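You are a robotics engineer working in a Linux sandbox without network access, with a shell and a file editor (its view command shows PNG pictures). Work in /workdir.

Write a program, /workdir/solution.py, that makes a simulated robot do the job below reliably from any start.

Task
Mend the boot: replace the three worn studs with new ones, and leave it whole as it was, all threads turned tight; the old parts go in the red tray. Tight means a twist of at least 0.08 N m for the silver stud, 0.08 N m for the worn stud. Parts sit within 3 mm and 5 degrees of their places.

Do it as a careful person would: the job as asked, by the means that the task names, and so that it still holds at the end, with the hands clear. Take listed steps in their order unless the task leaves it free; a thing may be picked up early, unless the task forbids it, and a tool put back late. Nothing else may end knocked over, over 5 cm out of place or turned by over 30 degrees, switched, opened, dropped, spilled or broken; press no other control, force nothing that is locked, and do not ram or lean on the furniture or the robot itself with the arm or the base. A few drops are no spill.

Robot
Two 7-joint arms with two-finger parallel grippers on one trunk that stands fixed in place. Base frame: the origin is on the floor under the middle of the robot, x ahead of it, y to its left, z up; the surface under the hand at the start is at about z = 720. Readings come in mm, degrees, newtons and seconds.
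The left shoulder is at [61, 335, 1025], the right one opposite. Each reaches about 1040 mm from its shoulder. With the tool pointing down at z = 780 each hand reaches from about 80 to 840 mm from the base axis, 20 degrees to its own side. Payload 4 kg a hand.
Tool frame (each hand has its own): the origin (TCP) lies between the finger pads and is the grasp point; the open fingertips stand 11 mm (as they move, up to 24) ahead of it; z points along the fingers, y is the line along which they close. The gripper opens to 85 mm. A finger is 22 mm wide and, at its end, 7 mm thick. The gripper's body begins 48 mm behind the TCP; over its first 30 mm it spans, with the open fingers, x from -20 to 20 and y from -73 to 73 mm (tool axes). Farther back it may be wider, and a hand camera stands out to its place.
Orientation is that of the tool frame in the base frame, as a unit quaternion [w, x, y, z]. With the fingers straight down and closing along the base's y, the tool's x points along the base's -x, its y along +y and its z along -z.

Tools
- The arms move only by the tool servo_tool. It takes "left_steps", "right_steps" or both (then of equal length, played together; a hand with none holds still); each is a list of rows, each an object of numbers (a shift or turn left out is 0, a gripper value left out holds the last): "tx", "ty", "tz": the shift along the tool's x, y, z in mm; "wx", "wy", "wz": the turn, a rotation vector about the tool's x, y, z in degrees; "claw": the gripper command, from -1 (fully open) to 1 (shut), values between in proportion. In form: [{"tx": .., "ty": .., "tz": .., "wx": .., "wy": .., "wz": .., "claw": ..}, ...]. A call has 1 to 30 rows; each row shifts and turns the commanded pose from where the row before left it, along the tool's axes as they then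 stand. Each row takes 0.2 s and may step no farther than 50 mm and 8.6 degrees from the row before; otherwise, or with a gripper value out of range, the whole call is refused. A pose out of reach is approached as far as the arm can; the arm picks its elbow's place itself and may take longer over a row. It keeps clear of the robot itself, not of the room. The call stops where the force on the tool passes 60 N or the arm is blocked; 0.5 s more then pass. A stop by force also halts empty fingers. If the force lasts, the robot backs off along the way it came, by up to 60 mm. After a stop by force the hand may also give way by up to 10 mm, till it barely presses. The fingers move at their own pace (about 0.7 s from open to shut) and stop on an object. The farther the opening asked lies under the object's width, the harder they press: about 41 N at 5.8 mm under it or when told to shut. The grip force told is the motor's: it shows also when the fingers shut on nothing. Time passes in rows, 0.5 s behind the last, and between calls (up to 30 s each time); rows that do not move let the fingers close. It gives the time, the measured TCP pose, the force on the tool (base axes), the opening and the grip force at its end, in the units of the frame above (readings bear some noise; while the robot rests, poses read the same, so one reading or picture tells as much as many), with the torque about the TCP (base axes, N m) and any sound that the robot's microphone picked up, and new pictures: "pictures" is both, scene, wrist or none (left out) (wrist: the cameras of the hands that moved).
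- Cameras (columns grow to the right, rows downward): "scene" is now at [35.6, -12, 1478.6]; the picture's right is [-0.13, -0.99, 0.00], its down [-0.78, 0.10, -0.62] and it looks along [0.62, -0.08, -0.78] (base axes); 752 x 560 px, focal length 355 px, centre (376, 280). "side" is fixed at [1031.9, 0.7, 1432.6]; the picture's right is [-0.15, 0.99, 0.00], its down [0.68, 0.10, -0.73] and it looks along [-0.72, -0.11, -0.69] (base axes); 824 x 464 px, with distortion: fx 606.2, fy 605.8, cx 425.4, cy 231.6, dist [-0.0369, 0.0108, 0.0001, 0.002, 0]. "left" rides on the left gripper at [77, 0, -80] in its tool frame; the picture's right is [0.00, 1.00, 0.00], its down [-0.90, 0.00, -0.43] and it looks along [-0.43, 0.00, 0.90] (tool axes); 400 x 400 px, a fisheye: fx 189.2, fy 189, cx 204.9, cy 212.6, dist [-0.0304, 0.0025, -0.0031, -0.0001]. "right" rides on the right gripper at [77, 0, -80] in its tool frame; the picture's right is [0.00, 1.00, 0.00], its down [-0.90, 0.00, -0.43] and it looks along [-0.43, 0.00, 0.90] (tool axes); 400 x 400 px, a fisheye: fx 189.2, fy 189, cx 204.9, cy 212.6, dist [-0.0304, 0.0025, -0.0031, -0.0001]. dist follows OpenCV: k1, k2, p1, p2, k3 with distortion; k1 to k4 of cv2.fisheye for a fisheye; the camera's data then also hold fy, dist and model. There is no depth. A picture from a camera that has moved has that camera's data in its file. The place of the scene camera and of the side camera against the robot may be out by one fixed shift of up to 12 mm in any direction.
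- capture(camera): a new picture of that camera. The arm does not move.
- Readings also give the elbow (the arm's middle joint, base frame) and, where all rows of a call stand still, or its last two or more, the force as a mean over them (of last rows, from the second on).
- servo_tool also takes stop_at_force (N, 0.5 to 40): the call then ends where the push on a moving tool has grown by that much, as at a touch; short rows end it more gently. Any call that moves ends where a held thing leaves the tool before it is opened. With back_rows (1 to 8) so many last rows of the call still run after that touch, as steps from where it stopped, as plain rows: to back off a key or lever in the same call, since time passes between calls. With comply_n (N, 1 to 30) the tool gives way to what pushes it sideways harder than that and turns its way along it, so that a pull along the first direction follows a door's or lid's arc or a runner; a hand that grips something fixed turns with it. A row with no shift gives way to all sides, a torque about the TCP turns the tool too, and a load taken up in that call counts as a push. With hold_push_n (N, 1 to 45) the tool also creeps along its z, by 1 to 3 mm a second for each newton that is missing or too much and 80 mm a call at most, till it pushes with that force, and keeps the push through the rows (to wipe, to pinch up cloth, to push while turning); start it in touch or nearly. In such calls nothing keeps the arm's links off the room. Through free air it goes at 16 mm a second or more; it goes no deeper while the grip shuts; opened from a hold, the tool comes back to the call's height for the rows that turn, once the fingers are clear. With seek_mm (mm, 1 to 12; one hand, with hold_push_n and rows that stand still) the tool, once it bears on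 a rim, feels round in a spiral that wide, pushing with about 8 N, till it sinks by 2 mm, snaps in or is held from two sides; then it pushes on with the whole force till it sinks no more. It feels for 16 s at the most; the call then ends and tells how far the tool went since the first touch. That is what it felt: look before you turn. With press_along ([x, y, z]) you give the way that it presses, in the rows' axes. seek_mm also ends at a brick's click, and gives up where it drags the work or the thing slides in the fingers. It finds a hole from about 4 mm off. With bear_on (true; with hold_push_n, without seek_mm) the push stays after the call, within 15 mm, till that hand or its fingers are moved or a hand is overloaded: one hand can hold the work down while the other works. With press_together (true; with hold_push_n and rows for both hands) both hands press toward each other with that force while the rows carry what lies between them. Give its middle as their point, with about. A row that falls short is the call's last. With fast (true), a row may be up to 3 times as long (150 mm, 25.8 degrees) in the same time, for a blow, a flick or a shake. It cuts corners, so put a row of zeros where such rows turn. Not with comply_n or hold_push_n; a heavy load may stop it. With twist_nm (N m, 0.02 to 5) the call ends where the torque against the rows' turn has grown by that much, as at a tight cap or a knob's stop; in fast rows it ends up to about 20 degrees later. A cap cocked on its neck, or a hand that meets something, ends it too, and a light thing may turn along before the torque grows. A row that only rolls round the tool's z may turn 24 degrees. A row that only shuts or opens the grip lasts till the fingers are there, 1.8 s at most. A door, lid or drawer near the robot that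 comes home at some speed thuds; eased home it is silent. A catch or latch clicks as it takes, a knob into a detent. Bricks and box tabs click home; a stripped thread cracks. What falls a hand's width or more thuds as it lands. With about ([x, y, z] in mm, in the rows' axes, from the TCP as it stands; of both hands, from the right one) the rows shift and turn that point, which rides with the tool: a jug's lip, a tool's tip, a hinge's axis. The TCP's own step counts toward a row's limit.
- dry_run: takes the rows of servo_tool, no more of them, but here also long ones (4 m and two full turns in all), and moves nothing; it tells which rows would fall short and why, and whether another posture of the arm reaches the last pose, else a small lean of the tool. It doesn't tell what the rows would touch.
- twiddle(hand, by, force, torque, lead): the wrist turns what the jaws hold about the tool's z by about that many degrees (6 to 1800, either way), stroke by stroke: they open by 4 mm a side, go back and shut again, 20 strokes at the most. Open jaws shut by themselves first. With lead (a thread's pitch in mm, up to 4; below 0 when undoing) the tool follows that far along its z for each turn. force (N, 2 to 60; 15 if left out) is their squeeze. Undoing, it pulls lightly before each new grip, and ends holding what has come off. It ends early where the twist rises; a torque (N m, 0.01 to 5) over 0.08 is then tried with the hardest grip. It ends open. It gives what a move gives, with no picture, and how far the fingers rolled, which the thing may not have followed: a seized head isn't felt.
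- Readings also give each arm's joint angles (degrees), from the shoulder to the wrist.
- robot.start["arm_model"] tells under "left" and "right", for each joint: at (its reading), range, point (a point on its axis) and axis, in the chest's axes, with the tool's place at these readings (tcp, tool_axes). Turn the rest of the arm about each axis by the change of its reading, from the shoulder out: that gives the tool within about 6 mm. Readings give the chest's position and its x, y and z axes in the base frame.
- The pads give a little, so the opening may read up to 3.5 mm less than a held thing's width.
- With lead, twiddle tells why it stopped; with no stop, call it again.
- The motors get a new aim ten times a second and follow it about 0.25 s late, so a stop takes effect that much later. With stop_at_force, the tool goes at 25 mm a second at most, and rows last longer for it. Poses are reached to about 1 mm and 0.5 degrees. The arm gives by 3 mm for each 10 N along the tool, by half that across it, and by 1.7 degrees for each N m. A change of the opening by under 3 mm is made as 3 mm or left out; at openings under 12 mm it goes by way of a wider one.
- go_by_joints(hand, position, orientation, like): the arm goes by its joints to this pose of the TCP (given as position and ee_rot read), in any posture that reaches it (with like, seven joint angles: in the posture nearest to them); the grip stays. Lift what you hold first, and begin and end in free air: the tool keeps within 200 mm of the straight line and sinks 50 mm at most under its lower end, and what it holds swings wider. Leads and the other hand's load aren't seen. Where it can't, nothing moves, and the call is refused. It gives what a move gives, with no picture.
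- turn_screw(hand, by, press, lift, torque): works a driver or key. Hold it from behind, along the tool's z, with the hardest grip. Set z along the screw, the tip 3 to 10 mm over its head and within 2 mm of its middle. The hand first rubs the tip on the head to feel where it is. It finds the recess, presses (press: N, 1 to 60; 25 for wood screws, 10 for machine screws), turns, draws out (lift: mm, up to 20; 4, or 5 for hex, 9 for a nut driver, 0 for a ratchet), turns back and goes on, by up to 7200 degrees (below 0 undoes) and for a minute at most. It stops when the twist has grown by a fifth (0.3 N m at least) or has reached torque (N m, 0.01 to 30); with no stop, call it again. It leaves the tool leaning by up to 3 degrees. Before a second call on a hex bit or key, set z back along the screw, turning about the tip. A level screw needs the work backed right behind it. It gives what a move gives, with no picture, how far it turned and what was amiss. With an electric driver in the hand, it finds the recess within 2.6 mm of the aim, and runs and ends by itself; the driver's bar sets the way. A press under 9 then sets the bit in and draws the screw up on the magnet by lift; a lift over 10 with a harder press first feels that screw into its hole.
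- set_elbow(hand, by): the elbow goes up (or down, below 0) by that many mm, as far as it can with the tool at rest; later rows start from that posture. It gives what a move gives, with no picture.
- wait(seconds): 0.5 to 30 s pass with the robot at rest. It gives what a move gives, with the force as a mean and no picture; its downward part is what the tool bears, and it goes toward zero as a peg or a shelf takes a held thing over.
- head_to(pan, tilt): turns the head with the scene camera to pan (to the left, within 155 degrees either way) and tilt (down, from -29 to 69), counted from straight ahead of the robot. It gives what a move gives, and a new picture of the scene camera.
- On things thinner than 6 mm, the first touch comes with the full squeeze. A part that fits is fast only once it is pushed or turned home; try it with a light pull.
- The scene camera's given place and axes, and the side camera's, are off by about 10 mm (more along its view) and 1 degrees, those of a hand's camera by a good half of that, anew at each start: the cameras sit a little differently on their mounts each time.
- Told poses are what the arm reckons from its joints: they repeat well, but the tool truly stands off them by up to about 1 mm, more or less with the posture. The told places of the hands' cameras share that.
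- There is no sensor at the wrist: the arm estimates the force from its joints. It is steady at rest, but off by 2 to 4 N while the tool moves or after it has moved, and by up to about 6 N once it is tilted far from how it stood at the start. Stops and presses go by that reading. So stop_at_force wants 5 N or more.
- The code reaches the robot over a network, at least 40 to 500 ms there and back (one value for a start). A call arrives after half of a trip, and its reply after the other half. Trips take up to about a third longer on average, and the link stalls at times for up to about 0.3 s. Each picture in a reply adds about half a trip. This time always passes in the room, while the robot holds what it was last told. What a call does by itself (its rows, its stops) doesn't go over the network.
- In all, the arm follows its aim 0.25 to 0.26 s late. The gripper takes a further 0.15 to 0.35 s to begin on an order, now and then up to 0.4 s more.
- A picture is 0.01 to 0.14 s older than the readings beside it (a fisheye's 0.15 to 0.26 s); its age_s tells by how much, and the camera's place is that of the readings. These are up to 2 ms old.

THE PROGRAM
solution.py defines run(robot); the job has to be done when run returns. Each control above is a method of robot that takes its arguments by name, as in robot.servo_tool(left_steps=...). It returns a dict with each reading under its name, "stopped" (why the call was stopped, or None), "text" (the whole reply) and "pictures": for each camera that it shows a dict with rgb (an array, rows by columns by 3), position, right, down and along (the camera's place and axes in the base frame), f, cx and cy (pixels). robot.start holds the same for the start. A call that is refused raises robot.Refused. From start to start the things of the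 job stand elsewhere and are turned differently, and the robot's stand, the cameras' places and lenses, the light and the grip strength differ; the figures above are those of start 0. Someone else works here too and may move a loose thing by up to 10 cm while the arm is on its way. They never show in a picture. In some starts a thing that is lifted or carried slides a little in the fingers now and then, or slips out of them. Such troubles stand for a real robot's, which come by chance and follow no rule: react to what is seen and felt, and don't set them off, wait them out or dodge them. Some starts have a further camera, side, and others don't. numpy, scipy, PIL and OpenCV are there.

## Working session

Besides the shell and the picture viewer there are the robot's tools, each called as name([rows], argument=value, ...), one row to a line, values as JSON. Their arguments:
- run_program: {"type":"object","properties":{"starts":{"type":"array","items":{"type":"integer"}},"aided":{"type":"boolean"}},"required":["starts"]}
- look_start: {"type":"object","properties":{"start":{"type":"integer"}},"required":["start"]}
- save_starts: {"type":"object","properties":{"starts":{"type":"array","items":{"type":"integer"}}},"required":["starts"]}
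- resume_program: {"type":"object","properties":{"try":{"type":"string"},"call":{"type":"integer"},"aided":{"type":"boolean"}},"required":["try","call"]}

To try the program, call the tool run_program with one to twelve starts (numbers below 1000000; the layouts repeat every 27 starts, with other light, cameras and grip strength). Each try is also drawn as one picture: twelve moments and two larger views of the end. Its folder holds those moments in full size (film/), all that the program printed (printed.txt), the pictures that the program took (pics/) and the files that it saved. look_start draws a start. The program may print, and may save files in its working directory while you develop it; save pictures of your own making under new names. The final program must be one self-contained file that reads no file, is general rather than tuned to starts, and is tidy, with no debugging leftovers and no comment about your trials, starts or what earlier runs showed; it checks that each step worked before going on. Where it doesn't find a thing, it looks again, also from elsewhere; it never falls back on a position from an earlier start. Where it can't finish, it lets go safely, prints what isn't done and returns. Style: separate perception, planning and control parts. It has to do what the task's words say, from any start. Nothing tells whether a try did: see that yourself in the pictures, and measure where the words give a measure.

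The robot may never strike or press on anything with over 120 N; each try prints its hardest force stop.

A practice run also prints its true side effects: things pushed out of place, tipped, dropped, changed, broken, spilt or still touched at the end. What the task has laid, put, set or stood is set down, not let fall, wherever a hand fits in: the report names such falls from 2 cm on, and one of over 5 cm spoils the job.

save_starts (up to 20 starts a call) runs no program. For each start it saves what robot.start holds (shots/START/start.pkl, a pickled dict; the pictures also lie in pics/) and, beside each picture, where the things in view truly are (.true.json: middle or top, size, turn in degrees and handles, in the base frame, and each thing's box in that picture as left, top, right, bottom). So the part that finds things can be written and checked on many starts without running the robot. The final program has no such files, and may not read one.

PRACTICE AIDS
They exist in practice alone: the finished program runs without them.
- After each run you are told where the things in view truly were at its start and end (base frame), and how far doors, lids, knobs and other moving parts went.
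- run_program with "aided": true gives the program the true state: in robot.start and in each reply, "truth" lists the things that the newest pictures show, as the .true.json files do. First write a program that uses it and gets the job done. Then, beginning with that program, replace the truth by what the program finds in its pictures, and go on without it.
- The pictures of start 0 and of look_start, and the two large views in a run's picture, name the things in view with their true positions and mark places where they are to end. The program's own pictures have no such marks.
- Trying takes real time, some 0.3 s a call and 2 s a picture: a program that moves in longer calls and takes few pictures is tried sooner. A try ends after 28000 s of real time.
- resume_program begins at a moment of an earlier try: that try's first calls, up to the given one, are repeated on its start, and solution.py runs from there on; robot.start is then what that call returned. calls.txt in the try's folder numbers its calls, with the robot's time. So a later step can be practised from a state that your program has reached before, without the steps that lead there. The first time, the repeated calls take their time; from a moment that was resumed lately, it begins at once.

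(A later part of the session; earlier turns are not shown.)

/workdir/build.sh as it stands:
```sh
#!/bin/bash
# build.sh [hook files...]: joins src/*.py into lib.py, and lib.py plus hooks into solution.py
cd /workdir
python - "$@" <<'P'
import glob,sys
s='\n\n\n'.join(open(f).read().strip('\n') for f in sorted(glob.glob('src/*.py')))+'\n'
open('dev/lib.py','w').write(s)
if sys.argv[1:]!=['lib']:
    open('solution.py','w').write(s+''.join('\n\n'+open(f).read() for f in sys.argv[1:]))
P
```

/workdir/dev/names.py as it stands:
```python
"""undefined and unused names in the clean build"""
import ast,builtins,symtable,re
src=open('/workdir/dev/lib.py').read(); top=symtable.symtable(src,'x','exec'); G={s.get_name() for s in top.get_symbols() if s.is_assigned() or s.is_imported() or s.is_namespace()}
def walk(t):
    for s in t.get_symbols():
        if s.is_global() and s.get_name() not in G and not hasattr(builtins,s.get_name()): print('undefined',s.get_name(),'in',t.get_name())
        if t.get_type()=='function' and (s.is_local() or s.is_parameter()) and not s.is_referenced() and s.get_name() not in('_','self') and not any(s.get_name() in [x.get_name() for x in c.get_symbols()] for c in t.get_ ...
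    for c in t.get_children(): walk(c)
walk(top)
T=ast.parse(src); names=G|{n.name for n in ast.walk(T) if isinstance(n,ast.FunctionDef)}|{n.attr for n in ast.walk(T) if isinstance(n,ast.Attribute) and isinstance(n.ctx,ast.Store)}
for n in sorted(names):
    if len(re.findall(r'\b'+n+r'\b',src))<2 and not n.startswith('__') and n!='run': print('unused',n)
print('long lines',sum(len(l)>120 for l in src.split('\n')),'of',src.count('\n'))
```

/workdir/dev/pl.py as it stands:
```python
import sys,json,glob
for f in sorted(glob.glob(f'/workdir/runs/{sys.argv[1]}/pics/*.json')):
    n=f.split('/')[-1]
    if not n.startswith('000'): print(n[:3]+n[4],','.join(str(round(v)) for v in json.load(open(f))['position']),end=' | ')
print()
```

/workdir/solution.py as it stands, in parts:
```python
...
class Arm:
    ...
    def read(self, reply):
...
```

```bash
cd /workdir && cat src/24_stud.py src/26_search.py
```

```text
# ======================================================================================================
# Perception: studs
# ======================================================================================================

class Shape:
    """A stud's skin as patches (place, normal, area) and its edges as pieces (place, way, two normals)."""

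    def __init__(self, kind):
        cone, wide, narrow = CONE[kind]
        self.top = HEX_HEIGHT + cone
        self.middle = np.array([0, 0, (self.top - PIN_LENGTH) / 2])
        patches, edges = [], []
        side = CORNERS / 2
        shares = (np.arange(6) + 0.5) / 6
        for angle in range(0, 360, 60):
            normal, along = level(angle), level(angle + 90)
            for share in shares:
                foot = FLATS / 2 * normal + (share - 0.5) * side * along
                patches += [(foot + z * HEX_HEIGHT * UP, normal, side * HEX_HEIGHT / 36) for z in shares]
                edges += [(foot, along, normal, -UP), (foot + HEX_HEIGHT * UP, along, normal, UP),
                          (side * level(angle + 30) + share * HEX_HEIGHT * UP, UP, normal, level(angle + 60))]
        self.rounds = [(HEX_HEIGHT, self.top, wide, narrow), (0, -PIN_LENGTH, PIN_RADIUS, PIN_RADIUS)]
        for z0, z1, r0, r1 in self.rounds:
            count, end = round(3 * r0) + 2, np.sign(z1) * UP
            for out in at_height(ring(1, count), 0):
                normal = unit(out + (r0 - r1) / (z1 - z0) * UP)
                patches += [((r0 + s * (r1 - r0)) * out + (z0 + s * (z1 - z0)) * UP, normal,
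                             math.pi * (r0 + r1) * abs(z1 - z0) / count / 6) for s in shares]
                for z, inner, outer in ((z0, r0, 8.9), (z1, 0, r1)):
                    steps = np.linspace(inner, outer, math.ceil((outer - inner) / 2) + 1)
                    patches += [((a + b) / 2 * out + z * UP, end, math.pi * (b * b - a * a) / count)
                                for a, b in zip(steps, steps[1:])]
                edges.append((r1 * out + z1 * UP, np.cross(UP, out), normal, end))
        self.places, self.normals, self.areas = map(np.array, zip(*patches))
        self.edges = tuple(map(np.array, zip(*edges)))

    def outline(self, eye):
        """The pieces of edge, and of the round parts' sides, that an eye sees: (places, ways)."""
        places, ways, first, second = self.edges
        seen = np.maximum(((eye - places) * first).sum(1), ((eye - places) * second).sum(1)) > 0
        places, ways = [places[seen]], [ways[seen]]
        for (z0, z1, r0, r1), side in itertools.product(self.rounds, (-90, 90)):
            out = level(azimuth(eye) + side)
            start, end = r0 * out + z0 * UP, r1 * out + z1 * UP
            shares = np.arange(0.8, abs(z1 - z0), 1.5)[:, None] / abs(z1 - z0)
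            places.append(start + shares * (end - start))
            ways.append(0 * shares + unit(end - start))
        places, ways = np.vstack(places), np.vstack(ways)
        seen = ~self.hidden(places, eye)
        return places[seen], ways[seen]

    @staticmethod
    def hidden(places, eye):
        """Which places lie behind the hexagon."""
        face = np.clip(places[:, 2], 0, HEX_HEIGHT)
        share = (face - places[:, 2]) / (eye[2] - places[:, 2] + 1e-9)
        return (share > 1e-6) & (length(places[:, :2] + share[:, None] * (eye - places)[:, :2]) < 9)


SHAPES = {kind: Shape(kind) for kind in CONE}


@dataclass
class Stud:
    """A stud as it was seen; `pose` is None while only its place is known."""
    kind: str
    middle: np.ndarray
    pose: Pose = None
    score: float = 0.0

    @classmethod
    def at(cls, kind, pose, score=0.0):
        return cls(kind, pose(SHAPES[kind].middle), pose, score)

    @property
    def tilt(self):
        return angle_between(self.pose.z, UP)

    @property
    def heading(self):
        """The azimuth of its tip as it lies, or of a flat as it stands."""
        return azimuth(self.pose.R[:, 1]) - 90


def blueness(view):
    """Steel that mirrors the ceiling is bluer than wood, in any light."""
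    return blur(np.log(view.rgb[..., 2] + 6) - np.log(view.rgb[..., 0] + 6), 0.6)


def rustiness(view):
    """About 0 on wood, steel and white, in light or shade, and 0.1 on a worn stud; plain red counts as 0."""
    image = np.log(blur(view.rgb, 0.7) + 6) @ np.float32([1, -1.5, 0.5])
    image -= np.median(image[view.layer(open_part) > 0])
    return image * (cv2.dilate(image, np.ones((3, 3))) < 0.22)


def warmth(view):
    """Any stud is less blue than the plate under the boot."""
    return -view.layer(blueness)


def darkness(view):
    return -blur(np.log(view.rgb.mean(2) + 6), 0.6)


def not_black(view):
    bright = blur(view.rgb.mean(2), 0.6)
    return np.clip((bright / np.percentile(bright[view.layer(open_part) > 0], 75) - 0.16) / 0.08, 0, 1)


def edge_field(view):
    """Edges as the cosine and sine of twice their normal's angle, scaled by their strength."""
    xx = xy = yy = 0
    for image, weight in ((view.layer(darkness), 1.0), (view.layer(blueness), 2.0)):
        dx, dy = (cv2.Scharr(image, cv2.CV_32F, *order) * weight / 32 for order in ((1, 0), (0, 1)))
        xx, xy, yy = xx + dx * dx, xy + dx * dy, yy + dy * dy
    strength = np.sqrt(xx + yy) + 1e-6
    return np.dstack([xx - yy, 2 * xy]) * (view.layer(open_part) / strength / (strength + 0.08))[..., None]


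def body_map(view, feature, place, part):
    """In a part of a picture: above 0 where the feature is stronger than round about the place, else below 0."""
    image, part = view.layer(feature), part * view.layer(open_part)

    def values(offsets):
        points = place + offsets.reshape(-1, 2) @ view.camera.R[:, :2].T
        return np.append(view.sample(image, points)[view.sample(part, points) > 0.99], view.sample(image, place))

    ground = np.median(values(ring(22, 60)))
    if feature is rustiness:
        ground, contrast = max(ground, 0) + 0.01, 0.05
    else:
        near = values(grid(*[np.arange(-11, 12)] * 2))
        contrast = max(np.percentile(near, 90 if feature is blueness else 70) - ground, 0.15)
    body = np.clip((image - ground) / contrast, 0, 1) * (view.layer(not_black) if feature is blueness else 1)
    return ((body - 0.45) * part).astype(np.float32)


def plate_part(view, bench):
    """1 where a picture shows the plate under the boot."""
    corners = bench.boot(box(*PLATE))
    outline = np.vstack([np.linspace(a, b, 20) for a, b in zip(corners, np.roll(corners, 1, axis=0))])
    part = None
    for top in np.linspace(BOARD_TOP, PLATE_TOP, 3):
        part = drawn(view.rgb.shape[:2], view.project(at_height(outline, bench.table + top)), onto=part)
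    return part


class Evidence:
    """What one picture tells about a stud near a place.

    Besides its edges, a worn stud is dark on the sole and rusty elsewhere. A new one has faces that mirror
    the ceiling, but on the white sole only its edges tell. Against the blue plate both look warm.
    """

    def __init__(self, view, kind, place, bench):
        self.view, self.shape = view, SHAPES[kind]
        self.mirrors = kind == 'new' and bench.into_plate(place) < 0
        self.body, self.edge_weight = np.zeros(view.rgb.shape[:2], np.float32), 4.0
        if self.mirrors and bench.on_sole(place):
            return
        elsewhere = 1.0
        if bench.into_plate(place) > -BY_THE_STAND:
            plate = plate_part(view, bench)
            self.body += body_map(view, warmth, place, cv2.erode(plate, np.ones((3, 3))))
            elsewhere = 1 - cv2.dilate(plate, np.ones((3, 3)))
        feature = darkness if bench.on_sole(place) else blueness if kind == 'new' else rustiness
        self.body, self.edge_weight = self.body + body_map(view, feature, place, elsewhere), 1.5

    def score(self, pose, shifts=np.zeros((1, 3))):
        """How well a stud at this pose, moved by each of the shifts, explains the picture."""
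        view, shape = self.view, self.shape
        eye = pose.local(view.camera.p)
        offsets = (view.project(pose.p + shifts) - view.project(pose.p))[:, None]
        toward = unit(eye - shape.places)
        facing = (toward * shape.normals).sum(1)
        weights = shape.areas * np.maximum(facing, 0) * ~shape.hidden(shape.places, eye)
        if self.mirrors:
            weights *= np.clip((2 * facing[:, None] * shape.normals - toward) @ pose.R[2] / 0.4 + 0.6, 0, 1)
        used = weights > 0.02
        body = lookup(self.body, view.project(pose(shape.places[used])) + offsets) @ weights[used]
        places, ways = shape.outline(eye)
        pixels = view.project(pose(places))
        steps = view.project(pose(places + 0.5 * ways)) - pixels
        doubled = 2 * np.arctan2(steps[:, 1], steps[:, 0])
        weights = -np.c_[np.cos(doubled), np.sin(doubled)] * length(steps)[:, None] * view.pixel_size(pose.p) * 3
        edges = (lookup(view.layer(edge_field), pixels + offsets) * weights).sum((1, 2))
        return (body + self.edge_weight * edges) / 100


def resting(kind, place, heading, tilt, ground, sunk=False):
    """The pose of a stud with its middle over a place, resting on the ground or sunk into a hole in it."""
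    shape = SHAPES[kind]
    R = spin(heading * UP) @ spin([0, tilt, 0])
    lowest = 0 if sunk else (shape.edges[0] @ R[2]).min()
    return Pose(at_height(place[:2] - (R @ shape.middle)[:2], ground - lowest), R)


class StudFit:
    """Fits the pose of a stud near a place to pictures. It rests on the height `ground`, or is sunk in a hole there."""
    RESTING_TILTS = (91, 111, 35, 0, 180)

    def __init__(self, views, kind, place, bench, ground=None, sunk=False):
        self.kind, self.place, self.sunk = kind, place, sunk
        self.ground = bench.height_at(place) if ground is None else ground
        self.evidence = [Evidence(view, kind, place, bench) for view in views]

    def search(self, reach=7.5):
        """The stud that best explains the pictures, of all the ways it may rest."""
        shifts = at_height(grid(*[np.arange(-reach, reach + 0.1, 1.5)] * 2), 0).reshape(-1, 3)
        guesses = []
        for tilt in (0,) if self.sunk else self.RESTING_TILTS:
            for heading in range(0, 60 if tilt % 180 == 0 else 360, 15):
                pose = resting(self.kind, self.place, heading, tilt, self.ground, self.sunk)
                scores = sum(evidence.score(pose, shifts) for evidence in self.evidence)
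                guesses.append((scores.max(), *(self.place + shifts[scores.argmax()])[:2], heading, tilt))
        return max((self.polish(*guess[1:]) for guess in sorted(guesses)[-3:]), key=lambda stud: stud.score)

    def follow(self, stud):
        """The stud as it lies now, given that it has kept its tilt and has hardly moved."""
        return self.polish(*stud.middle[:2], stud.heading, stud.tilt, keep_tilt=True)

    def polish(self, x, y, heading, tilt, keep_tilt=False):
        def pose_of(values):
            dx, dy, turn, tip, lift = np.r_[values, 0, 0][:5]
            return resting(self.kind, np.array([x + dx, y + dy]), heading + 6 * turn, tilt + 6 * tip,
                           self.ground + lift, self.sunk)

        def cost(values):
            pose = pose_of(values)
            straying = 0.02 * (values[3:] ** 2).sum() + max(length(values[:2]) - 4, 0)
            return straying - np.mean([evidence.score(pose)[0] for evidence in self.evidence])

        count = 3 if keep_tilt or tilt % 180 == 0 else 5
        simplex = np.vstack([np.zeros(count), np.eye(count)]) - 0.15
        options = dict(initial_simplex=simplex, xatol=0.08, fatol=0.002)
        best = minimize(cost, simplex[0], method='Nelder-Mead', options=options)
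        return Stud.at(self.kind, pose_of(best.x), -best.fun)


def fit_loose_stud(views, kind, place, bench):
    """The stud that lies near a place, on either side of a step, or stands in one of the block's holes there."""
    grounds = {bench.height_at(at) for at in place + at_height([(0, 0), *ring(9, 8)], 0)}
    stud = max((StudFit(views, kind, at_height(place, ground + 8.5), bench, ground).search(9)
                for ground in grounds if abs(ground - bench.height_at(place)) < 20), key=lambda stud: stud.score)
    hole = min(bench.block(HOLES), key=lambda hole: apart(hole, stud.middle))
    if apart(hole, stud.middle) < 9:
        sunk = StudFit(views, kind, hole + 6 * UP, bench, sunk=True).search(1.5)
        if apart(hole, sunk.middle) < 2.5 and sunk.score > stud.score - 0.1:
            return Stud.at(kind, Pose(hole, sunk.pose.R), sunk.score)
    return stud


def fit_seated_stud(views, kind, socket, bench, reach):
    """The stud that stands in a socket, at any depth of its thread."""
    return max((StudFit(views, kind, socket + (5 + lift) * UP, bench, socket[2] + lift, sunk=True).search(reach)
                for lift in (0, 2.3, 4.6)), key=lambda stud: stud.score)
# ======================================================================================================
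# Perception: searching the bench
# ======================================================================================================

SPOT_HEIGHT = 10.0      # above its ground, where a lying stud shows best


def redness(view):
    """High on the tray, also where it shines pink with glare."""
    image = np.log(blur(view.rgb, 0.7) + 6) @ np.float32([1, -2, 1])
    return image - np.median(image[view.layer(open_part) > 0])


def small_spots(image, size=17):
    disc = cv2.getStructuringElement(cv2.MORPH_ELLIPSE, (size, size))
    return blur(cv2.morphologyEx(blur(image, 1.0), cv2.MORPH_TOPHAT, disc), 1.5)


def grey_spots(view):
    return small_spots(view.layer(blueness)) * cv2.erode(view.layer(not_black), np.ones((3, 3)))


def rusty_spots(view):
    return 3 * small_spots(view.layer(rustiness).clip(-0.01, 0.12), 27)


def warm_spots(view):
    return small_spots(view.layer(warmth))


def log_colour(view):
    return blur(np.log(view.rgb + 20), 0.7)


def past_boot(view, boot, points):
    """Which points the view shows without the boot in between."""
    free = view.shows(points)
    for outline, depth in ((UPPERS[0][0], 0), *UPPERS):
        share = np.maximum((boot.p[2] - depth - points[..., 2:]) / (view.camera.p[2] - points[..., 2:]), 0)
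        crossing = boot.local(points + share * (view.camera.p - points))[..., :2] + (200, 100)
        free &= (lookup(drawn((200, 400), outline * (1, 1.05) + (200, 100)), crossing) < 0.5) | (share[..., 0] == 0)
    return free


def bench_grid(bench, cell, border):
    """Places on and round the board, in rows and columns along the block's axes."""
    x, y, half_x, half_y = BOARD
    return bench.block(grid(np.arange(x - half_x - border, x + half_x + border, cell),
                            np.arange(y - half_y - border, y + half_y + border, cell)))


def local_median(image):
    return (cv2.medianBlur((image * 200 + 128).clip(0, 255).astype(np.uint8), 21) - np.float32(128)) / 200


def change_since(earlier, view, places, height):
    """How much places `height` above the ground differ from what the nearest earlier picture shows behind them."""
    old = min(earlier, key=lambda old: length(old.camera.p - view.camera.p))
    ground = places + (places - view.camera.p) * height / (view.camera.p[2] - places[..., 2:])
    shown = (view.shows(places) & old.shows(ground))[..., None]
    change = (view.sample(view.layer(log_colour), places) - old.sample(old.layer(log_colour), ground)) * shown
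    return (np.abs(change - local_median(change)) * shown - 0.05).max(2).clip(0, 0.2) / 0.2


def spots_among(places, views, bench, make, earlier):
    """The places of a grid where the image made by `make` has a spot: (strength, place).

    What was not there in the earlier pictures counts for more; a new stud on the white sole shows only by that.
    """
    weights = [past_boot(view, bench.boot, places) * (1.6 / view.pixel_size(places)).clip(max=1.2) ** 4
               for view in views]

    def mean(measure):
        total = sum(weight * measure(view) for view, weight in zip(views, weights))
        return (total / (sum(weights) + 0.25)).astype(np.float32)

    strength = mean(lambda view: view.sample(view.layer(make), places))
    changed = np.zeros_like(strength)
    if earlier:
        changed = blur(mean(lambda view: change_since(earlier, view, places, SPOT_HEIGHT)), 1.5)
        changed = np.maximum(changed - 3 * local_median(changed), 0)
    if make is grey_spots:
        strength = np.where(places[..., 2] < bench.boot.p[2], strength, 0.2 * changed)
    strength += 0.06 * changed
    peaks = (strength == ndimage.maximum_filter(strength, 7)) & (strength > 0.04)
    return [(value * bench.likelihood(place, change), place - 1.5 * UP)
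            for value, change, place in zip(strength[peaks], changed[peaks], places[peaks])]


def spot_studs(views, bench, kind, earlier=()):
    """Places where a loose stud of this kind may lie, the likeliest first: (strength, place)."""
    cell = 3.0
    places = bench_grid(bench, cell, 260)
    ground = np.full(places.shape[:2], bench.table, np.float32)
    for outline, top in bench.surfaces():
        drawn(None, (bench.block.local(outline) - bench.block.local(places[0, 0]))[:, :2] / cell, top, ground)
    places[..., 2] = ground + SPOT_HEIGHT
    found = spots_among(places, views, bench, grey_spots if kind == 'new' else rusty_spots, earlier)
    found = [spot for spot in found if bench.into_plate(spot[1]) < 0]
    if earlier:
        plate = bench.boot(grid(*[np.arange(1 - half, half, cell) for half in PLATE[2:]]))
        found += spots_among(at_height(plate, bench.table + PLATE_TOP + SPOT_HEIGHT), views, bench, warm_spots, earlier)
    return sorted(found, key=lambda spot: -spot[0])


def bare_socket(views, bench, place):
    """Whether all there is to be seen at a place is the hole of a vacant socket."""
    return any(length(socket + 8.5 * UP - place) < 8 and empty_socket(views, socket) is not None
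               for socket in map(bench.socket, bench.vacant))


def find_studs(views, bench, kind, white, earlier, count=8):
    """The loose studs of this kind that the pictures may show, the likeliest first: (weight, stud)."""
    found = []
    for strength, place in spot_studs(views, bench, kind, earlier)[:count]:
        clear = [view for view in views if past_boot(view, bench.boot, place + at_height(ring(10, 6), 0)).all()]
        stud = Stud(kind, place)
        if clear:
            nearest = sorted(clear, key=lambda view: view.pixel_size(place))[:3]
            if bare_socket(nearest[:1], bench, place):
                continue
            fitted = StudFit(nearest, kind, place, bench).search(9 if bench.on_sole(place) else 4.5)
            if fitted.score > 0.5 and kind_by_colour(nearest, fitted, white) == kind:
                stud = fitted
            elif kind_by_colour(nearest, stud, white) not in (kind, None):
                strength *= 0.3
        if strength > 0.02 and not bench.in_socket(stud.middle):
            in_the_way = stud.score > 1 and bench.on_sole(stud.middle)
            found.append((strength * np.clip(stud.score, 0.2, 1.2) * (3 if in_the_way else 1), stud))
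    return sorted(found, key=lambda pair: -pair[0])


def sole_white(views, boot):
    """The blueness that white has in this camera's pictures."""
    bare = boot(np.vstack([grid(np.arange(50, 80, 5), np.arange(-12, 13, 6)).reshape(-1, 2),
                           grid(np.arange(-130, -85, 5), [-3, 3]).reshape(-1, 2)]))
    return np.median(np.concatenate([view.sample(view.layer(blueness), bare)[view.shows(bare)] for view in views]))


def kind_by_colour(views, stud, white):
    """'new' for a grey thing, 'worn' for a rusty brown one and None for any other."""
    blues, rusts = [], []
    for view in views:
        points = stud.middle + np.vstack([ring(radius) for radius in (2, 3.5, 5, 6)]) @ view.camera.R[:, :2].T
        lit = view.sample(view.layer(not_black), points) > 0.5
        blues.append(np.percentile(view.sample(view.layer(blueness), points[lit] if lit.sum() > 10 else points), 80))
        rusts.append(np.median(view.sample(view.layer(rustiness), points)))
    blue, rust = max(blues) - white, np.mean(rusts)
    return 'new' if -0.13 < blue < 0.2 and rust < 0.05 else 'worn' if -0.55 < blue < 0.2 and rust > 0.02 else None


def find_tray(views, bench):
    """The pose of the red tray's underside, or None if the pictures do not show all of it."""
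    cell = 1.5
    places = at_height(bench_grid(bench, cell, 150), bench.table + BOARD_TOP + TRAY_RIM)
    red = seen = 0
    for view in views:
        weights = past_boot(view, bench.boot, places) / view.pixel_size(places) ** 4
        red += weights * (view.sample(view.layer(redness), places) > 0.4)
        seen += weights
    labels, count = ndimage.label(ndimage.binary_opening(ndimage.binary_fill_holes(red > 0.8 * seen), iterations=2))
    for label in range(1, count + 1):
        middle, size, yaw = cv2.minAreaRect(places[labels == label][:, :2].astype(np.float32))
        excess = np.sort(size)[::-1] - 2 * np.array(TRAY_HALF)
        if -9 < excess.min() and excess.max() < 18:
            return Pose.flat(*middle, bench.height_under_tray(middle), yaw + 90 * (size[1] > size[0]))
    return None


def tray_contents(view, tray):
    """The places of the things that lie in the tray, or None if the tray is not where it was."""
    cell = 1.0
    places = tray(at_height(grid(*[np.arange(-half + 8, half - 7, cell) for half in TRAY_HALF]), TRAY_FLOOR + 8))
    shown, red = view.shows(places), view.sample(view.layer(redness), places) > 0.33
    if shown.mean() < 0.05 or red[shown].mean() < 0.6:
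        return None
    labels, count = ndimage.label(ndimage.binary_opening(shown & ~red, iterations=3))
    found = []
    for label in range(1, count + 1):
        blob = places[labels == label]
        blob = blob[np.argsort(blob @ np.linalg.svd(blob - blob.mean(0), full_matrices=False)[2][0])]
        found += [part.mean(0) for part in np.array_split(blob, max(1, round(len(blob) * cell ** 2 / 270)))]
    return found


def brownness(views, boot, white):
    """For each socket, how much browner than the sole the stud in it looks."""
    total = weight = 0
    studs = boot(SOCKETS)[:, None] + at_height(ring(3.5, 8), 11)
    for view in views:
        from_above = view.camera.p[2] > boot.p[2] + 150
        weights = from_above * view.shows(studs).all(1) / view.pixel_size(studs[:, 0]) ** 2
        total += weights * (white - view.sample(view.layer(blueness), studs).mean(1))
        weight += weights
    return total / (weight + 1e-6)
```

```bash
cd /workdir && ./build.sh && awk 'length>120{print FILENAME":"FNR}' src/*.py; python dev/names.py 2>&1 | tail -5; python -c "import ast;ast.parse(open('solution.py').read())"; wc -l solution.py; tail -8 solution.py; rm -rf src_v43; cp -r src src_v43
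```

```text
unused local .0 in genexpr
unused local bound_for in pick
unused local planners in pick
unused local .0 in genexpr
long lines 0 of 2283
2283 solution.py
        if self.strays:
            print(f'Not done: worn studs missing from the tray: {self.strays}.')


def run(robot):
    job = Job(robot)
    job.work()
    job.end()
```

run_program(starts=[184,185,186,187,188,189,190,191,192,193,194,195])

```text
start 184: the program ran to its end; ended at 1632 s after 586 calls; force stops 0; side effects: none; picture: runs/043_start184/film.png
truly, at the start (base frame, mm): silver stud middle [594.0, -29.0, 737.0], turned 113.0 degrees; silver stud middle [686.0, -107.0, 858.0], turned -90.0 degrees; silver stud middle [634.0, -250.0, 858.0], turned -90.0 degrees; silver stud middle [712.0, -397.0, 737.0], turned -126.0 degrees; silver stud middle [754.0, -344.0, 737.0], turned -157.0 degrees; silver stud middle [693.0, -307.0, 858.0], turned -90.0 degrees; worn stud middle [644.0, -107.0, 856.0], turned -90.0 degrees; worn stud middle [693.0, -250.0, 856.0], turned -90.0 degrees; worn stud middle [641.0, -307.0, 856.0], turned -90.0 degrees; stud tray top [512.0, -174.0, 733.0], turned 122.0 degrees; new rubber outsole middle [620.0, 120.0, 731.0], turned -180.0 degrees; blue football boot middle [665.0, -215.0, 790.0], turned -90.0 degrees; red tray middle [512.0, -174.0, 740.0], turned 122.0 degrees
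truly, at the end (base frame, mm): silver stud middle [646.0, -106.0, 858.0], turned -75.0 degrees; silver stud middle [688.0, -106.0, 858.0], turned -90.0 degrees; silver stud middle [636.0, -249.0, 858.0], turned -90.0 degrees; silver stud middle [643.0, -306.0, 858.0], turned 87.0 degrees; silver stud middle [695.0, -249.0, 858.0], turned -88.0 degrees; silver stud middle [695.0, -306.0, 858.0], turned -90.0 degrees; worn stud middle [496.0, -145.0, 742.0], turned 32.0 degrees; worn stud middle [514.0, -173.0, 742.0], turned 32.0 degrees; worn stud middle [532.0, -203.0, 742.0], turned 31.0 degrees; stud tray top [513.0, -173.0, 733.0], turned 121.0 degrees; lasted black shoe middle [515.0, 390.0, 786.0], turned -90.0 degrees; soling cradle middle [515.0, 390.0, 754.0], turned -90.0 degrees; brown leather quarter middle [660.0, 603.0, 721.0], turned 90.0 degrees; black shoe upper middle [772.0, 530.0, 756.0], turned 128.0 degrees; stud changing board middle [616.0, -215.0, 730.0], turned -90.0 degrees; blue football boot middle [667.0, -214.0, 790.0], turned -90.0 degrees
Setback: the stud slipped out of the fingers.
Setback: the new stud is not where it was seen.

start 185: the program ran to its end; ended at 1487 s after 604 calls; force stops 0; side effects: none; picture: runs/043_start185/film.png
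truly, at the start (base frame, mm): silver stud middle [513.0, -65.0, 737.0], turned 14.0 degrees; silver stud middle [686.0, 93.0, 858.0], turned -90.0 degrees; silver stud middle [634.0, -50.0, 858.0], turned -90.0 degrees; silver stud middle [743.0, -159.0, 737.0], turned -28.0 degrees; silver stud middle [455.0, -204.0, 737.0], turned 123.0 degrees; silver stud middle [693.0, -107.0, 858.0], turned -90.0 degrees; worn stud middle [644.0, 93.0, 856.0], turned -90.0 degrees; worn stud middle [693.0, -50.0, 856.0], turned -90.0 degrees; worn stud middle [641.0, -107.0, 856.0], turned -90.0 degrees; stud tray top [517.0, 46.0, 733.0], turned -177.0 degrees; red tray middle [517.0, 46.0, 740.0], turned -177.0 degrees; blue football boot middle [665.0, -15.0, 790.0], turned -90.0 degrees; stud changing board middle [615.0, -15.0, 730.0], turned -90.0 degrees
truly, at the end (base frame, mm): silver stud middle [644.0, 91.0, 858.0], turned 121.0 degrees; silver stud middle [686.0, 91.0, 858.0], turned -90.0 degrees; silver stud middle [633.0, -52.0, 858.0], turned -90.0 degrees; silver stud middle [692.0, -52.0, 858.0], turned 109.0 degrees; silver stud middle [640.0, -109.0, 858.0], turned -76.0 degrees; silver stud middle [692.0, -109.0, 858.0], turned -90.0 degrees; worn stud middle [516.0, 46.0, 742.0], turned -87.0 degrees; worn stud middle [552.0, 46.0, 742.0], turned -87.0 degrees; worn stud middle [483.0, 43.0, 742.0], turned 93.0 degrees; stud tray top [517.0, 46.0, 733.0], turned -177.0 degrees; lasted black shoe middle [515.0, 590.0, 786.0], turned -90.0 degrees; soling cradle middle [515.0, 590.0, 754.0], turned -90.0 degrees; new rubber outsole middle [620.0, 320.0, 731.0], turned -180.0 degrees
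Setback: the stud slipped out of the fingers.
Setback: the new stud is not where it was seen.

start 186: the program ran to its end; ended at 1345 s after 514 calls; force stops 0; side effects: none; picture: runs/043_start186/film.png
truly, at the start (base frame, mm): silver stud middle [759.0, -442.0, 737.0], turned 75.0 degrees; silver stud middle [564.0, -543.0, 858.0], turned 90.0 degrees; silver stud middle [616.0, -400.0, 858.0], turned 90.0 degrees; silver stud middle [679.0, -281.0, 737.0], turned -90.0 degrees; silver stud middle [492.0, -330.0, 737.0], turned -41.0 degrees; silver stud middle [557.0, -343.0, 858.0], turned 90.0 degrees; worn stud middle [606.0, -543.0, 856.0], turned 90.0 degrees; worn stud middle [557.0, -400.0, 856.0], turned 90.0 degrees; worn stud middle [609.0, -343.0, 856.0], turned 90.0 degrees; stud tray top [724.0, -543.0, 733.0], turned -157.0 degrees; blue football boot middle [585.0, -435.0, 790.0], turned 90.0 degrees
truly, at the end (base frame, mm): silver stud middle [607.0, -346.0, 858.0], turned 83.0 degrees; silver stud middle [563.0, -546.0, 858.0], turned 90.0 degrees; silver stud middle [614.0, -403.0, 858.0], turned 90.0 degrees; silver stud middle [555.0, -403.0, 858.0], turned 77.0 degrees; silver stud middle [605.0, -546.0, 858.0], turned 64.0 degrees; silver stud middle [555.0, -346.0, 858.0], turned 90.0 degrees; worn stud middle [724.0, -545.0, 742.0], turned -67.0 degrees; worn stud middle [754.0, -530.0, 742.0], turned -67.0 degrees; worn stud middle [692.0, -557.0, 742.0], turned -67.0 degrees; stud tray top [724.0, -544.0, 733.0], turned -157.0 degrees; blue football boot middle [583.0, -438.0, 790.0], turned 90.0 degrees; stud changing board middle [635.0, -436.0, 730.0], turned 90.0 degrees; red tray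 middle [724.0, -544.0, 740.0], turned -157.0 degrees; new rubber outsole middle [630.0, -770.0, 731.0], turned 0.0 degrees
Setback: the new stud is not where it was seen.

start 187: the program ran to its end; ended at 1867 s after 748 calls; force stops 0; side effects: none; picture: runs/043_start187/film.png
truly, at the start (base frame, mm): silver stud middle [598.0, -190.0, 737.0], turned 47.0 degrees; silver stud middle [686.0, 143.0, 858.0], turned -90.0 degrees; silver stud middle [634.0, 0.0, 858.0], turned -90.0 degrees; silver stud middle [568.0, 53.0, 737.0], turned 171.0 degrees; silver stud middle [507.0, -214.0, 738.0], turned 44.0 degrees; silver stud middle [693.0, -57.0, 858.0], turned -90.0 degrees; worn stud middle [644.0, 143.0, 856.0], turned -90.0 degrees; worn stud middle [693.0, 0.0, 856.0], turned -90.0 degrees; worn stud middle [641.0, -57.0, 856.0], turned -90.0 degrees; stud tray top [515.0, 205.0, 733.0], turned -90.0 degrees; red tray middle [515.0, 205.0, 740.0], turned -90.0 degrees; blue football boot middle [665.0, 35.0, 790.0], turned -90.0 degrees
truly, at the end (base frame, mm): silver stud middle [691.0, -1.0, 858.0], turned 80.0 degrees; silver stud middle [685.0, 143.0, 858.0], turned -91.0 degrees; silver stud middle [632.0, 0.0, 858.0], turned -91.0 degrees; silver stud middle [638.0, -57.0, 858.0], turned 109.0 degrees; silver stud middle [643.0, 143.0, 858.0], turned -55.0 degrees; silver stud middle [690.0, -58.0, 858.0], turned -91.0 degrees; worn stud middle [533.0, 222.0, 742.0], turned 91.0 degrees; worn stud middle [497.0, 220.0, 741.0], turned 154.0 degrees; worn stud middle [514.0, 171.0, 742.0], turned -180.0 degrees; stud tray top [514.0, 205.0, 733.0], turned -90.0 degrees; lasted black shoe middle [515.0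, 640.0, 786.0], turned -90.0 degrees; soling cradle middle [515.0, 640.0, 754.0], turned -90.0 degrees; new rubber outsole middle [620.0, 370.0, 731.0], turned -180.0 degrees; red tray middle [514.0, 205.0, 740.0], turned -90.0 degrees
Setback: the stud is no longer where it was.
Setback: the stud slipped out of the fingers.
Setback: the stud slipped out of the fingers.

start 188: the program ran to its end; ended at 1398 s after 609 calls; force stops 0; side effects: none; picture: runs/043_start188/film.png
truly, at the start (base frame, mm): silver stud middle [575.0, -164.0, 737.0], turned 106.0 degrees; silver stud middle [686.0, 143.0, 858.0], turned -90.0 degrees; silver stud middle [634.0, 0.0, 858.0], turned -90.0 degrees; silver stud middle [562.0, 108.0, 737.0], turned -39.0 degrees; silver stud middle [506.0, 67.0, 737.0], turned 32.0 degrees; silver stud middle [693.0, -57.0, 858.0], turned -90.0 degrees; worn stud middle [644.0, 143.0, 856.0], turned -90.0 degrees; worn stud middle [693.0, 0.0, 856.0], turned -90.0 degrees; worn stud middle [641.0, -57.0, 856.0], turned -90.0 degrees; stud tray top [515.0, 205.0, 733.0], turned -90.0 degrees; red tray middle [515.0, 205.0, 740.0], turned -90.0 degrees; blue football boot middle [665.0, 35.0, 790.0], turned -90.0 degrees; stud changing board middle [615.0, 35.0, 730.0], turned -90.0 degrees
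truly, at the end (base frame, mm): silver stud middle [695.0, -1.0, 858.0], turned 82.0 degrees; silver stud middle [686.0, 142.0, 858.0], turned -90.0 degrees; silver stud middle [636.0, -1.0, 858.0], turned -90.0 degrees; silver stud middle [643.0, -58.0, 858.0], turned 109.0 degrees; silver stud middle [644.0, 142.0, 858.0], turned 125.0 degrees; silver stud middle [695.0, -58.0, 858.0], turned -90.0 degrees; worn stud middle [533.0, 220.0, 742.0], turned 90.0 degrees; worn stud middle [499.0, 219.0, 741.0], turned 155.0 degrees; worn stud middle [516.0, 172.0, 742.0], turned 180.0 degrees; stud tray top [515.0, 205.0, 733.0], turned -90.0 degrees; lasted black shoe middle [515.0, 640.0, 786.0], turned -90.0 degrees; soling cradle middle [515.0, 640.0, 754.0], turned -90.0 degrees; new rubber outsole middle [620.0, 370.0, 731.0], turned -180.0 degrees; red tray middle [515.0, 205.0, 740.0], turned -90.0 degrees

start 189: the program ran to its end; ended at 1290 s after 538 calls; force stops 0; side effects: none; picture: runs/043_start189/film.png
truly, at the start (base frame, mm): silver stud middle [590.0, -254.0, 737.0], turned 157.0 degrees; silver stud middle [686.0, 93.0, 858.0], turned -90.0 degrees; silver stud middle [634.0, -50.0, 858.0], turned -90.0 degrees; silver stud middle [575.0, -180.0, 737.0], turned 28.0 degrees; silver stud middle [482.0, -22.0, 737.0], turned 119.0 degrees; silver stud middle [693.0, -107.0, 858.0], turned -90.0 degrees; worn stud middle [644.0, 93.0, 856.0], turned -90.0 degrees; worn stud middle [693.0, -50.0, 856.0], turned -90.0 degrees; worn stud middle [641.0, -107.0, 856.0], turned -90.0 degrees; stud tray top [528.0, 79.0, 733.0], turned -21.0 degrees; red tray middle [528.0, 79.0, 740.0], turned -21.0 degrees; blue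 football boot middle [665.0, -15.0, 790.0], turned -90.0 degrees; new rubber outsole middle [620.0, 320.0, 731.0], turned -180.0 degrees; stud changing board middle [615.0, -15.0, 730.0], turned -90.0 degrees
truly, at the end (base frame, mm): silver stud middle [693.0, -50.0, 858.0], turned -71.0 degrees; silver stud middle [686.0, 93.0, 858.0], turned -90.0 degrees; silver stud middle [634.0, -50.0, 858.0], turned -90.0 degrees; silver stud middle [641.0, -107.0, 858.0], turned 105.0 degrees; silver stud middle [644.0, 93.0, 858.0], turned 122.0 degrees; silver stud middle [693.0, -107.0, 858.0], turned -90.0 degrees; worn stud middle [529.0, 79.0, 742.0], turned -82.0 degrees; worn stud middle [560.0, 67.0, 742.0], turned -111.0 degrees; worn stud middle [497.0, 92.0, 742.0], turned 69.0 degrees; stud tray top [528.0, 79.0, 733.0], turned -21.0 degrees; lasted black shoe middle [515.0, 590.0, 786.0], turned -90.0 degrees; soling cradle middle [515.0, 590.0, 754.0], turned -90.0 degrees; new rubber outsole middle [620.0, 320.0, 731.0], turned -180.0 degrees
Setback: the new stud is not where it was seen.

start 190: the program ran to its end; ended at 1324 s after 548 calls; force stops 0; side effects: none; picture: runs/043_start190/film.png
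truly, at the start (base frame, mm): silver stud middle [707.0, -218.0, 737.0], turned 152.0 degrees; silver stud middle [686.0, 93.0, 858.0], turned -90.0 degrees; silver stud middle [634.0, -50.0, 858.0], turned -90.0 degrees; silver stud middle [531.0, 27.0, 737.0], turned -114.0 degrees; silver stud middle [518.0, -25.0, 737.0], turned -15.0 degrees; silver stud middle [693.0, -107.0, 858.0], turned -90.0 degrees; worn stud middle [644.0, 93.0, 856.0], turned -90.0 degrees; worn stud middle [693.0, -50.0, 856.0], turned -90.0 degrees; worn stud middle [641.0, -107.0, 856.0], turned -90.0 degrees; stud tray top [515.0, 155.0, 733.0], turned -90.0 degrees; blue football boot middle [665.0, -15.0, 790.0], turned -90.0 degrees; red tray middle [515.0, 155.0, 740.0], turned -90.0 degrees; stud changing board middle [615.0, -15.0, 730.0], turned -90.0 degrees
truly, at the end (base frame, mm): silver stud middle [645.0, 95.0, 858.0], turned 121.0 degrees; silver stud middle [687.0, 95.0, 858.0], turned -90.0 degrees; silver stud middle [635.0, -48.0, 858.0], turned -90.0 degrees; silver stud middle [642.0, -105.0, 858.0], turned -89.0 degrees; silver stud middle [694.0, -48.0, 858.0], turned 108.0 degrees; silver stud middle [694.0, -105.0, 858.0], turned -90.0 degrees; worn stud middle [515.0, 156.0, 742.0], turned 0.0 degrees; worn stud middle [515.0, 122.0, 742.0], turned -180.0 degrees; worn stud middle [514.0, 191.0, 742.0], turned -180.0 degrees; stud tray top [515.0, 156.0, 733.0], turned -90.0 degrees; lasted black shoe middle [515.0, 590.0, 786.0], turned -90.0 degrees; soling cradle middle [515.0, 590.0, 754.0], turned -90.0 degrees; new rubber outsole middle [620.0, 320.0, 731.0], turned -180.0 degrees

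start 191: the program ran to its end; ended at 1263 s after 522 calls; force stops 0; side effects: none; picture: runs/043_start191/film.png
truly, at the start (base frame, mm): silver stud middle [582.0, -176.0, 737.0], turned 51.0 degrees; silver stud middle [686.0, 93.0, 858.0], turned -90.0 degrees; silver stud middle [634.0, -50.0, 858.0], turned -90.0 degrees; silver stud middle [492.0, -273.0, 738.0], turned -171.0 degrees; silver stud middle [460.0, -193.0, 738.0], turned -172.0 degrees; silver stud middle [693.0, -107.0, 858.0], turned -90.0 degrees; worn stud middle [644.0, 93.0, 856.0], turned -90.0 degrees; worn stud middle [693.0, -50.0, 856.0], turned -90.0 degrees; worn stud middle [641.0, -107.0, 856.0], turned -90.0 degrees; stud tray top [516.0, 68.0, 733.0], turned -142.0 degrees; red tray middle [516.0, 68.0, 740.0], turned -142.0 degrees; blue football boot middle [665.0, -15.0, 790.0], turned -90.0 degrees; stud changing board middle [615.0, -15.0, 730.0], turned -90.0 degrees
truly, at the end (base frame, mm): silver stud middle [641.0, -105.0, 858.0], turned 45.0 degrees; silver stud middle [685.0, 96.0, 858.0], turned -90.0 degrees; silver stud middle [634.0, -48.0, 858.0], turned -90.0 degrees; silver stud middle [643.0, 95.0, 858.0], turned -58.0 degrees; silver stud middle [693.0, -47.0, 858.0], turned 110.0 degrees; silver stud middle [693.0, -104.0, 858.0], turned -90.0 degrees; worn stud middle [516.0, 68.0, 742.0], turned 128.0 degrees; worn stud middle [490.0, 49.0, 742.0], turned 127.0 degrees; worn stud middle [544.0, 91.0, 742.0], turned 128.0 degrees; stud tray top [516.0, 69.0, 733.0], turned -142.0 degrees; lasted black shoe middle [515.0, 590.0, 786.0], turned -90.0 degrees; soling cradle middle [515.0, 590.0, 754.0], turned -90.0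 degrees; new rubber outsole middle [620.0, 320.0, 731.0], turned -180.0 degrees

start 192: the program ran to its end; ended at 1213 s after 479 calls; force stops 0; side effects: none; picture: runs/043_start192/film.png
truly, at the start (base frame, mm): silver stud middle [454.0, -349.0, 728.0], turned 174.0 degrees; silver stud middle [564.0, -543.0, 858.0], turned 90.0 degrees; silver stud middle [616.0, -400.0, 858.0], turned 90.0 degrees; silver stud middle [644.0, -186.0, 737.0], turned 161.0 degrees; silver stud middle [706.0, -372.0, 737.0], turned 71.0 degrees; silver stud middle [557.0, -343.0, 858.0], turned 90.0 degrees; worn stud middle [606.0, -543.0, 856.0], turned 90.0 degrees; worn stud middle [557.0, -400.0, 856.0], turned 90.0 degrees; worn stud middle [609.0, -343.0, 856.0], turned 90.0 degrees; stud tray top [728.0, -461.0, 733.0], turned 36.0 degrees; blue football boot middle [585.0, -435.0, 790.0], turned 90.0 degrees; stud changing board middle [635.0, -435.0, 730.0], turned 90.0 degrees
truly, at the end (base frame, mm): silver stud middle [608.0, -544.0, 858.0], turned -56.0 degrees; silver stud middle [566.0, -544.0, 858.0], turned 90.0 degrees; silver stud middle [619.0, -401.0, 858.0], turned 90.0 degrees; silver stud middle [612.0, -344.0, 858.0], turned 84.0 degrees; silver stud middle [560.0, -401.0, 858.0], turned 75.0 degrees; silver stud middle [560.0, -344.0, 858.0], turned 90.0 degrees; worn stud middle [730.0, -460.0, 742.0], turned -54.0 degrees; worn stud middle [757.0, -440.0, 742.0], turned -54.0 degrees; worn stud middle [702.0, -480.0, 742.0], turned -54.0 degrees; stud tray top [729.0, -461.0, 733.0], turned 36.0 degrees; blue football boot middle [588.0, -436.0, 790.0], turned 90.0 degrees; stud changing board middle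 [636.0, -435.0, 730.0], turned 90.0 degrees; red tray middle [729.0, -461.0, 740.0], turned 36.0 degrees; new rubber outsole middle [630.0, -770.0, 731.0], turned 0.0 degrees

start 193: the program ran to its end; ended at 1685 s after 697 calls; force stops 0; side effects: none; picture: runs/043_start193/film.png
truly, at the start (base frame, mm): silver stud middle [520.0, -206.0, 737.0], turned 83.0 degrees; silver stud middle [686.0, 143.0, 858.0], turned -90.0 degrees; silver stud middle [634.0, 0.0, 858.0], turned -90.0 degrees; silver stud middle [767.0, 76.0, 737.0], turned -62.0 degrees; silver stud middle [624.0, -137.0, 737.0], turned -34.0 degrees; silver stud middle [693.0, -57.0, 858.0], turned -90.0 degrees; worn stud middle [644.0, 143.0, 856.0], turned -90.0 degrees; worn stud middle [693.0, 0.0, 856.0], turned -90.0 degrees; worn stud middle [641.0, -57.0, 856.0], turned -90.0 degrees; stud tray top [512.0, 72.0, 733.0], turned 127.0 degrees; red tray middle [512.0, 72.0, 740.0], turned 127.0 degrees; blue football boot middle [665.0, 35.0, 790.0], turned -90.0 degrees; stud changing board middle [615.0, 35.0, 730.0], turned -90.0 degrees
truly, at the end (base frame, mm): silver stud middle [640.0, -58.0, 858.0], turned -72.0 degrees; silver stud middle [686.0, 141.0, 858.0], turned -90.0 degrees; silver stud middle [633.0, -1.0, 858.0], turned -90.0 degrees; silver stud middle [644.0, 142.0, 858.0], turned 7.0 degrees; silver stud middle [692.0, -2.0, 858.0], turned -158.0 degrees; silver stud middle [692.0, -59.0, 858.0], turned -90.0 degrees; worn stud middle [512.0, 71.0, 742.0], turned 36.0 degrees; worn stud middle [535.0, 47.0, 741.0], turned -79.0 degrees; worn stud middle [492.0, 98.0, 742.0], turned -143.0 degrees; stud tray top [512.0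, 72.0, 733.0], turned 127.0 degrees; lasted black shoe middle [515.0, 640.0, 786.0], turned -90.0 degrees; soling cradle middle [515.0, 640.0, 754.0], turned -90.0 degrees; new rubber outsole middle [620.0, 370.0, 731.0], turned -180.0 degrees
Setback: the fingers shut to 0 mm, which is not a stud.

start 194: the program ran to its end; ended at 1212 s after 517 calls; force stops 0; side effects: none; picture: runs/043_start194/film.png
truly, at the start (base frame, mm): silver stud middle [522.0, 71.0, 737.0], turned 155.0 degrees; silver stud middle [686.0, 93.0, 858.0], turned -90.0 degrees; silver stud middle [634.0, -50.0, 858.0], turned -90.0 degrees; silver stud middle [495.0, -14.0, 738.0], turned 58.0 degrees; silver stud middle [576.0, -151.0, 737.0], turned 55.0 degrees; silver stud middle [693.0, -107.0, 858.0], turned -90.0 degrees; worn stud middle [644.0, 93.0, 856.0], turned -90.0 degrees; worn stud middle [693.0, -50.0, 856.0], turned -90.0 degrees; worn stud middle [641.0, -107.0, 856.0], turned -90.0 degrees; stud tray top [515.0, 155.0, 733.0], turned -90.0 degrees; blue football boot middle [665.0, -15.0, 790.0], turned -90.0 degrees; red tray middle [515.0, 155.0, 740.0], turned -90.0 degrees; stud changing board middle [615.0, -15.0, 730.0], turned -90.0 degrees
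truly, at the end (base frame, mm): silver stud middle [694.0, -51.0, 858.0], turned -71.0 degrees; silver stud middle [687.0, 92.0, 858.0], turned -90.0 degrees; silver stud middle [635.0, -51.0, 858.0], turned -90.0 degrees; silver stud middle [645.0, 92.0, 858.0], turned 61.0 degrees; silver stud middle [642.0, -108.0, 858.0], turned -74.0 degrees; silver stud middle [694.0, -108.0, 858.0], turned -90.0 degrees; worn stud middle [514.0, 155.0, 742.0], turned 0.0 degrees; worn stud middle [516.0, 121.0, 742.0], turned 120.0 degrees; worn stud middle [516.0, 187.0, 742.0], turned 180.0 degrees; stud tray top [515.0, 155.0, 733.0], turned -90.0 degrees; lasted black shoe middle [515.0, 590.0, 786.0], turned -90.0 degrees; soling cradle middle [515.0, 590.0, 754.0], turned -90.0 degrees; new rubber outsole middle [620.0, 320.0, 731.0], turned -180.0 degrees

start 195: the program ran to its end; ended at 1556 s after 580 calls; force stops 0; side effects: none; picture: runs/043_start195/film.png
truly, at the start (base frame, mm): silver stud middle [447.0, -367.0, 728.0], turned -137.0 degrees; silver stud middle [564.0, -543.0, 858.0], turned 90.0 degrees; silver stud middle [616.0, -400.0, 858.0], turned 90.0 degrees; silver stud middle [508.0, -391.0, 737.0], turned -68.0 degrees; silver stud middle [671.0, -514.0, 737.0], turned -72.0 degrees; silver stud middle [557.0, -343.0, 858.0], turned 90.0 degrees; worn stud middle [606.0, -543.0, 856.0], turned 90.0 degrees; worn stud middle [557.0, -400.0, 856.0], turned 90.0 degrees; worn stud middle [609.0, -343.0, 856.0], turned 90.0 degrees; stud tray top [735.0, -605.0, 733.0], turned 90.0 degrees; blue football boot middle [585.0, -435.0, 790.0], turned 90.0 degrees; stud changing board middle [635.0, -435.0, 730.0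], turned 90.0 degrees; new rubber outsole middle [630.0, -770.0, 731.0], turned 0.0 degrees; red tray middle [735.0, -605.0, 740.0], turned 90.0 degrees
truly, at the end (base frame, mm): silver stud middle [607.0, -541.0, 858.0], turned -56.0 degrees; silver stud middle [565.0, -541.0, 858.0], turned 90.0 degrees; silver stud middle [618.0, -398.0, 858.0], turned 90.0 degrees; silver stud middle [611.0, -341.0, 858.0], turned 24.0 degrees; silver stud middle [559.0, -398.0, 858.0], turned -163.0 degrees; silver stud middle [559.0, -341.0, 858.0], turned 90.0 degrees; worn stud middle [753.0, -620.0, 741.0], turned -90.0 degrees; worn stud middle [737.0, -573.0, 742.0], turned 120.0 degrees; worn stud middle [719.0, -621.0, 742.0], turned -90.0 degrees; stud tray top [735.0, -604.0, 733.0], turned 90.0 degrees; blue football boot middle [587.0, -433.0, 790.0], turned 90.0 degrees; stud changing board middle [636.0, -434.0, 730.0], turned 90.0 degrees; red tray middle [735.0, -604.0, 740.0], turned 90.0 degrees; new rubber outsole middle [630.0, -770.0, 731.0], turned 0.0 degrees
Setback: the stud slipped out of the fingers.
Setback: the stud slipped out of the fingers.
```

```bash
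cd /workdir; grep -n go_by runs/043_start193/calls.txt | head -20; python dev/pl.py 043_start193 | cut -c1-3000
```

```text
2:2 9.9 s go_by_joints
4:4 19.3 s go_by_joints
458:458 1094.5 s go_by_joints
491:491 1175.9 s go_by_joints
512:512 1215.7 s go_by_joints
587:587 1359.7 s go_by_joints
697:697 1684.6 s go_by_joints
008r 607,-5,1078 | 011r 616,1,1079 | 013r 764,182,1030 | 016r 760,-12,1030 | 018r 732,-205,1029 | 021r 482,-217,1030 | 023r 489,-18,1030 | 026r 494,176,1029 | 029r 389,145,1030 | 031r 402,-108,1030 | 034r 474,-88,906 | 036r 539,-70,906 | 039r 567,-130,906 | 041r 513,-169,906 | 050r 527,-259,878 | 052r 572,-193,879 | 055r 500,-160,878 | 057r 522,-132,866 | 071r 564,-115,890 | 074r 523,-39,891 | 076r 541,-140,894 | 095r 539,-142,894 | 127r 499,-65,888 | 129r 538,-141,888 | 132r 685,-87,992 | 134r 647,-7,993 | 173r 508,64,916 | 175r 448,160,880 | 180r 448,159,841 | 183r 646,-7,993 | 185r 684,-88,993 | 188r 536,-140,889 | 190r 499,-64,888 | 248r 586,-204,904 | 250r 642,-131,879 | 252r 618,-123,879 | 255r 644,-240,845 | 270r 563,-114,892 | 272r 522,-40,893 | 275r 532,-144,894 | 301r 499,-65,887 | 303r 537,-141,887 | 305r 734,-32,993 | 307r 693,48,993 | 380r 507,64,917 | 382r 488,106,883 | 387r 487,107,842 | 390r 691,47,994 | 392r 735,-32,994 | 394r 537,-140,888 | 396r 499,-64,888 | 514l 611,60,1080 | 516l 530,-66,906 | 518l 568,-120,906 | 520l 521,-167,906 | 522l 466,-129,906 | 524l 731,72,875 | 526l 825,55,890 | 528l 727,104,897 | 531l 825,124,870 | 542l 567,-132,890 | 544l 504,-191,890 | 548r 533,-190,894 | 570r 617,2,1081 | 572r 765,181,1031 | 574r 760,-13,1031 | 576r 732,-204,1030 | 578r 483,-217,1030 | 580r 488,-18,1030 | 582r 494,175,1030 | 584r 389,145,1030 | 586r 403,-108,1031 | 588r 494,-24,891 | 590r 572,-59,891 | 593r 572,-123,878 | 607r 567,-85,893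 | 609r 491,-46,892 | 611r 532,-141,894 | 641r 467,-70,888 | 643r 543,-111,888 | 647l 682,104,991 | 649l 658,191,993 | 684l 506,69,916 | 686l 557,9,880 | 690l 557,10,841 | 693l 681,106,993 | 695l 655,192,993 | 697l 529,-80,888 | 699l 512,-163,887 | 737l 613,60,1080 | 739l 757,210,1030 | 742l 759,18,1030 | 744l 738,-175,1030 | 746l 493,-179,1030 | 748l 487,24,1030 | 750l 483,213,1030 | 752l 389,146,1030 | 754l 402,-107,1030 | 756l 505,76,916 | 
```

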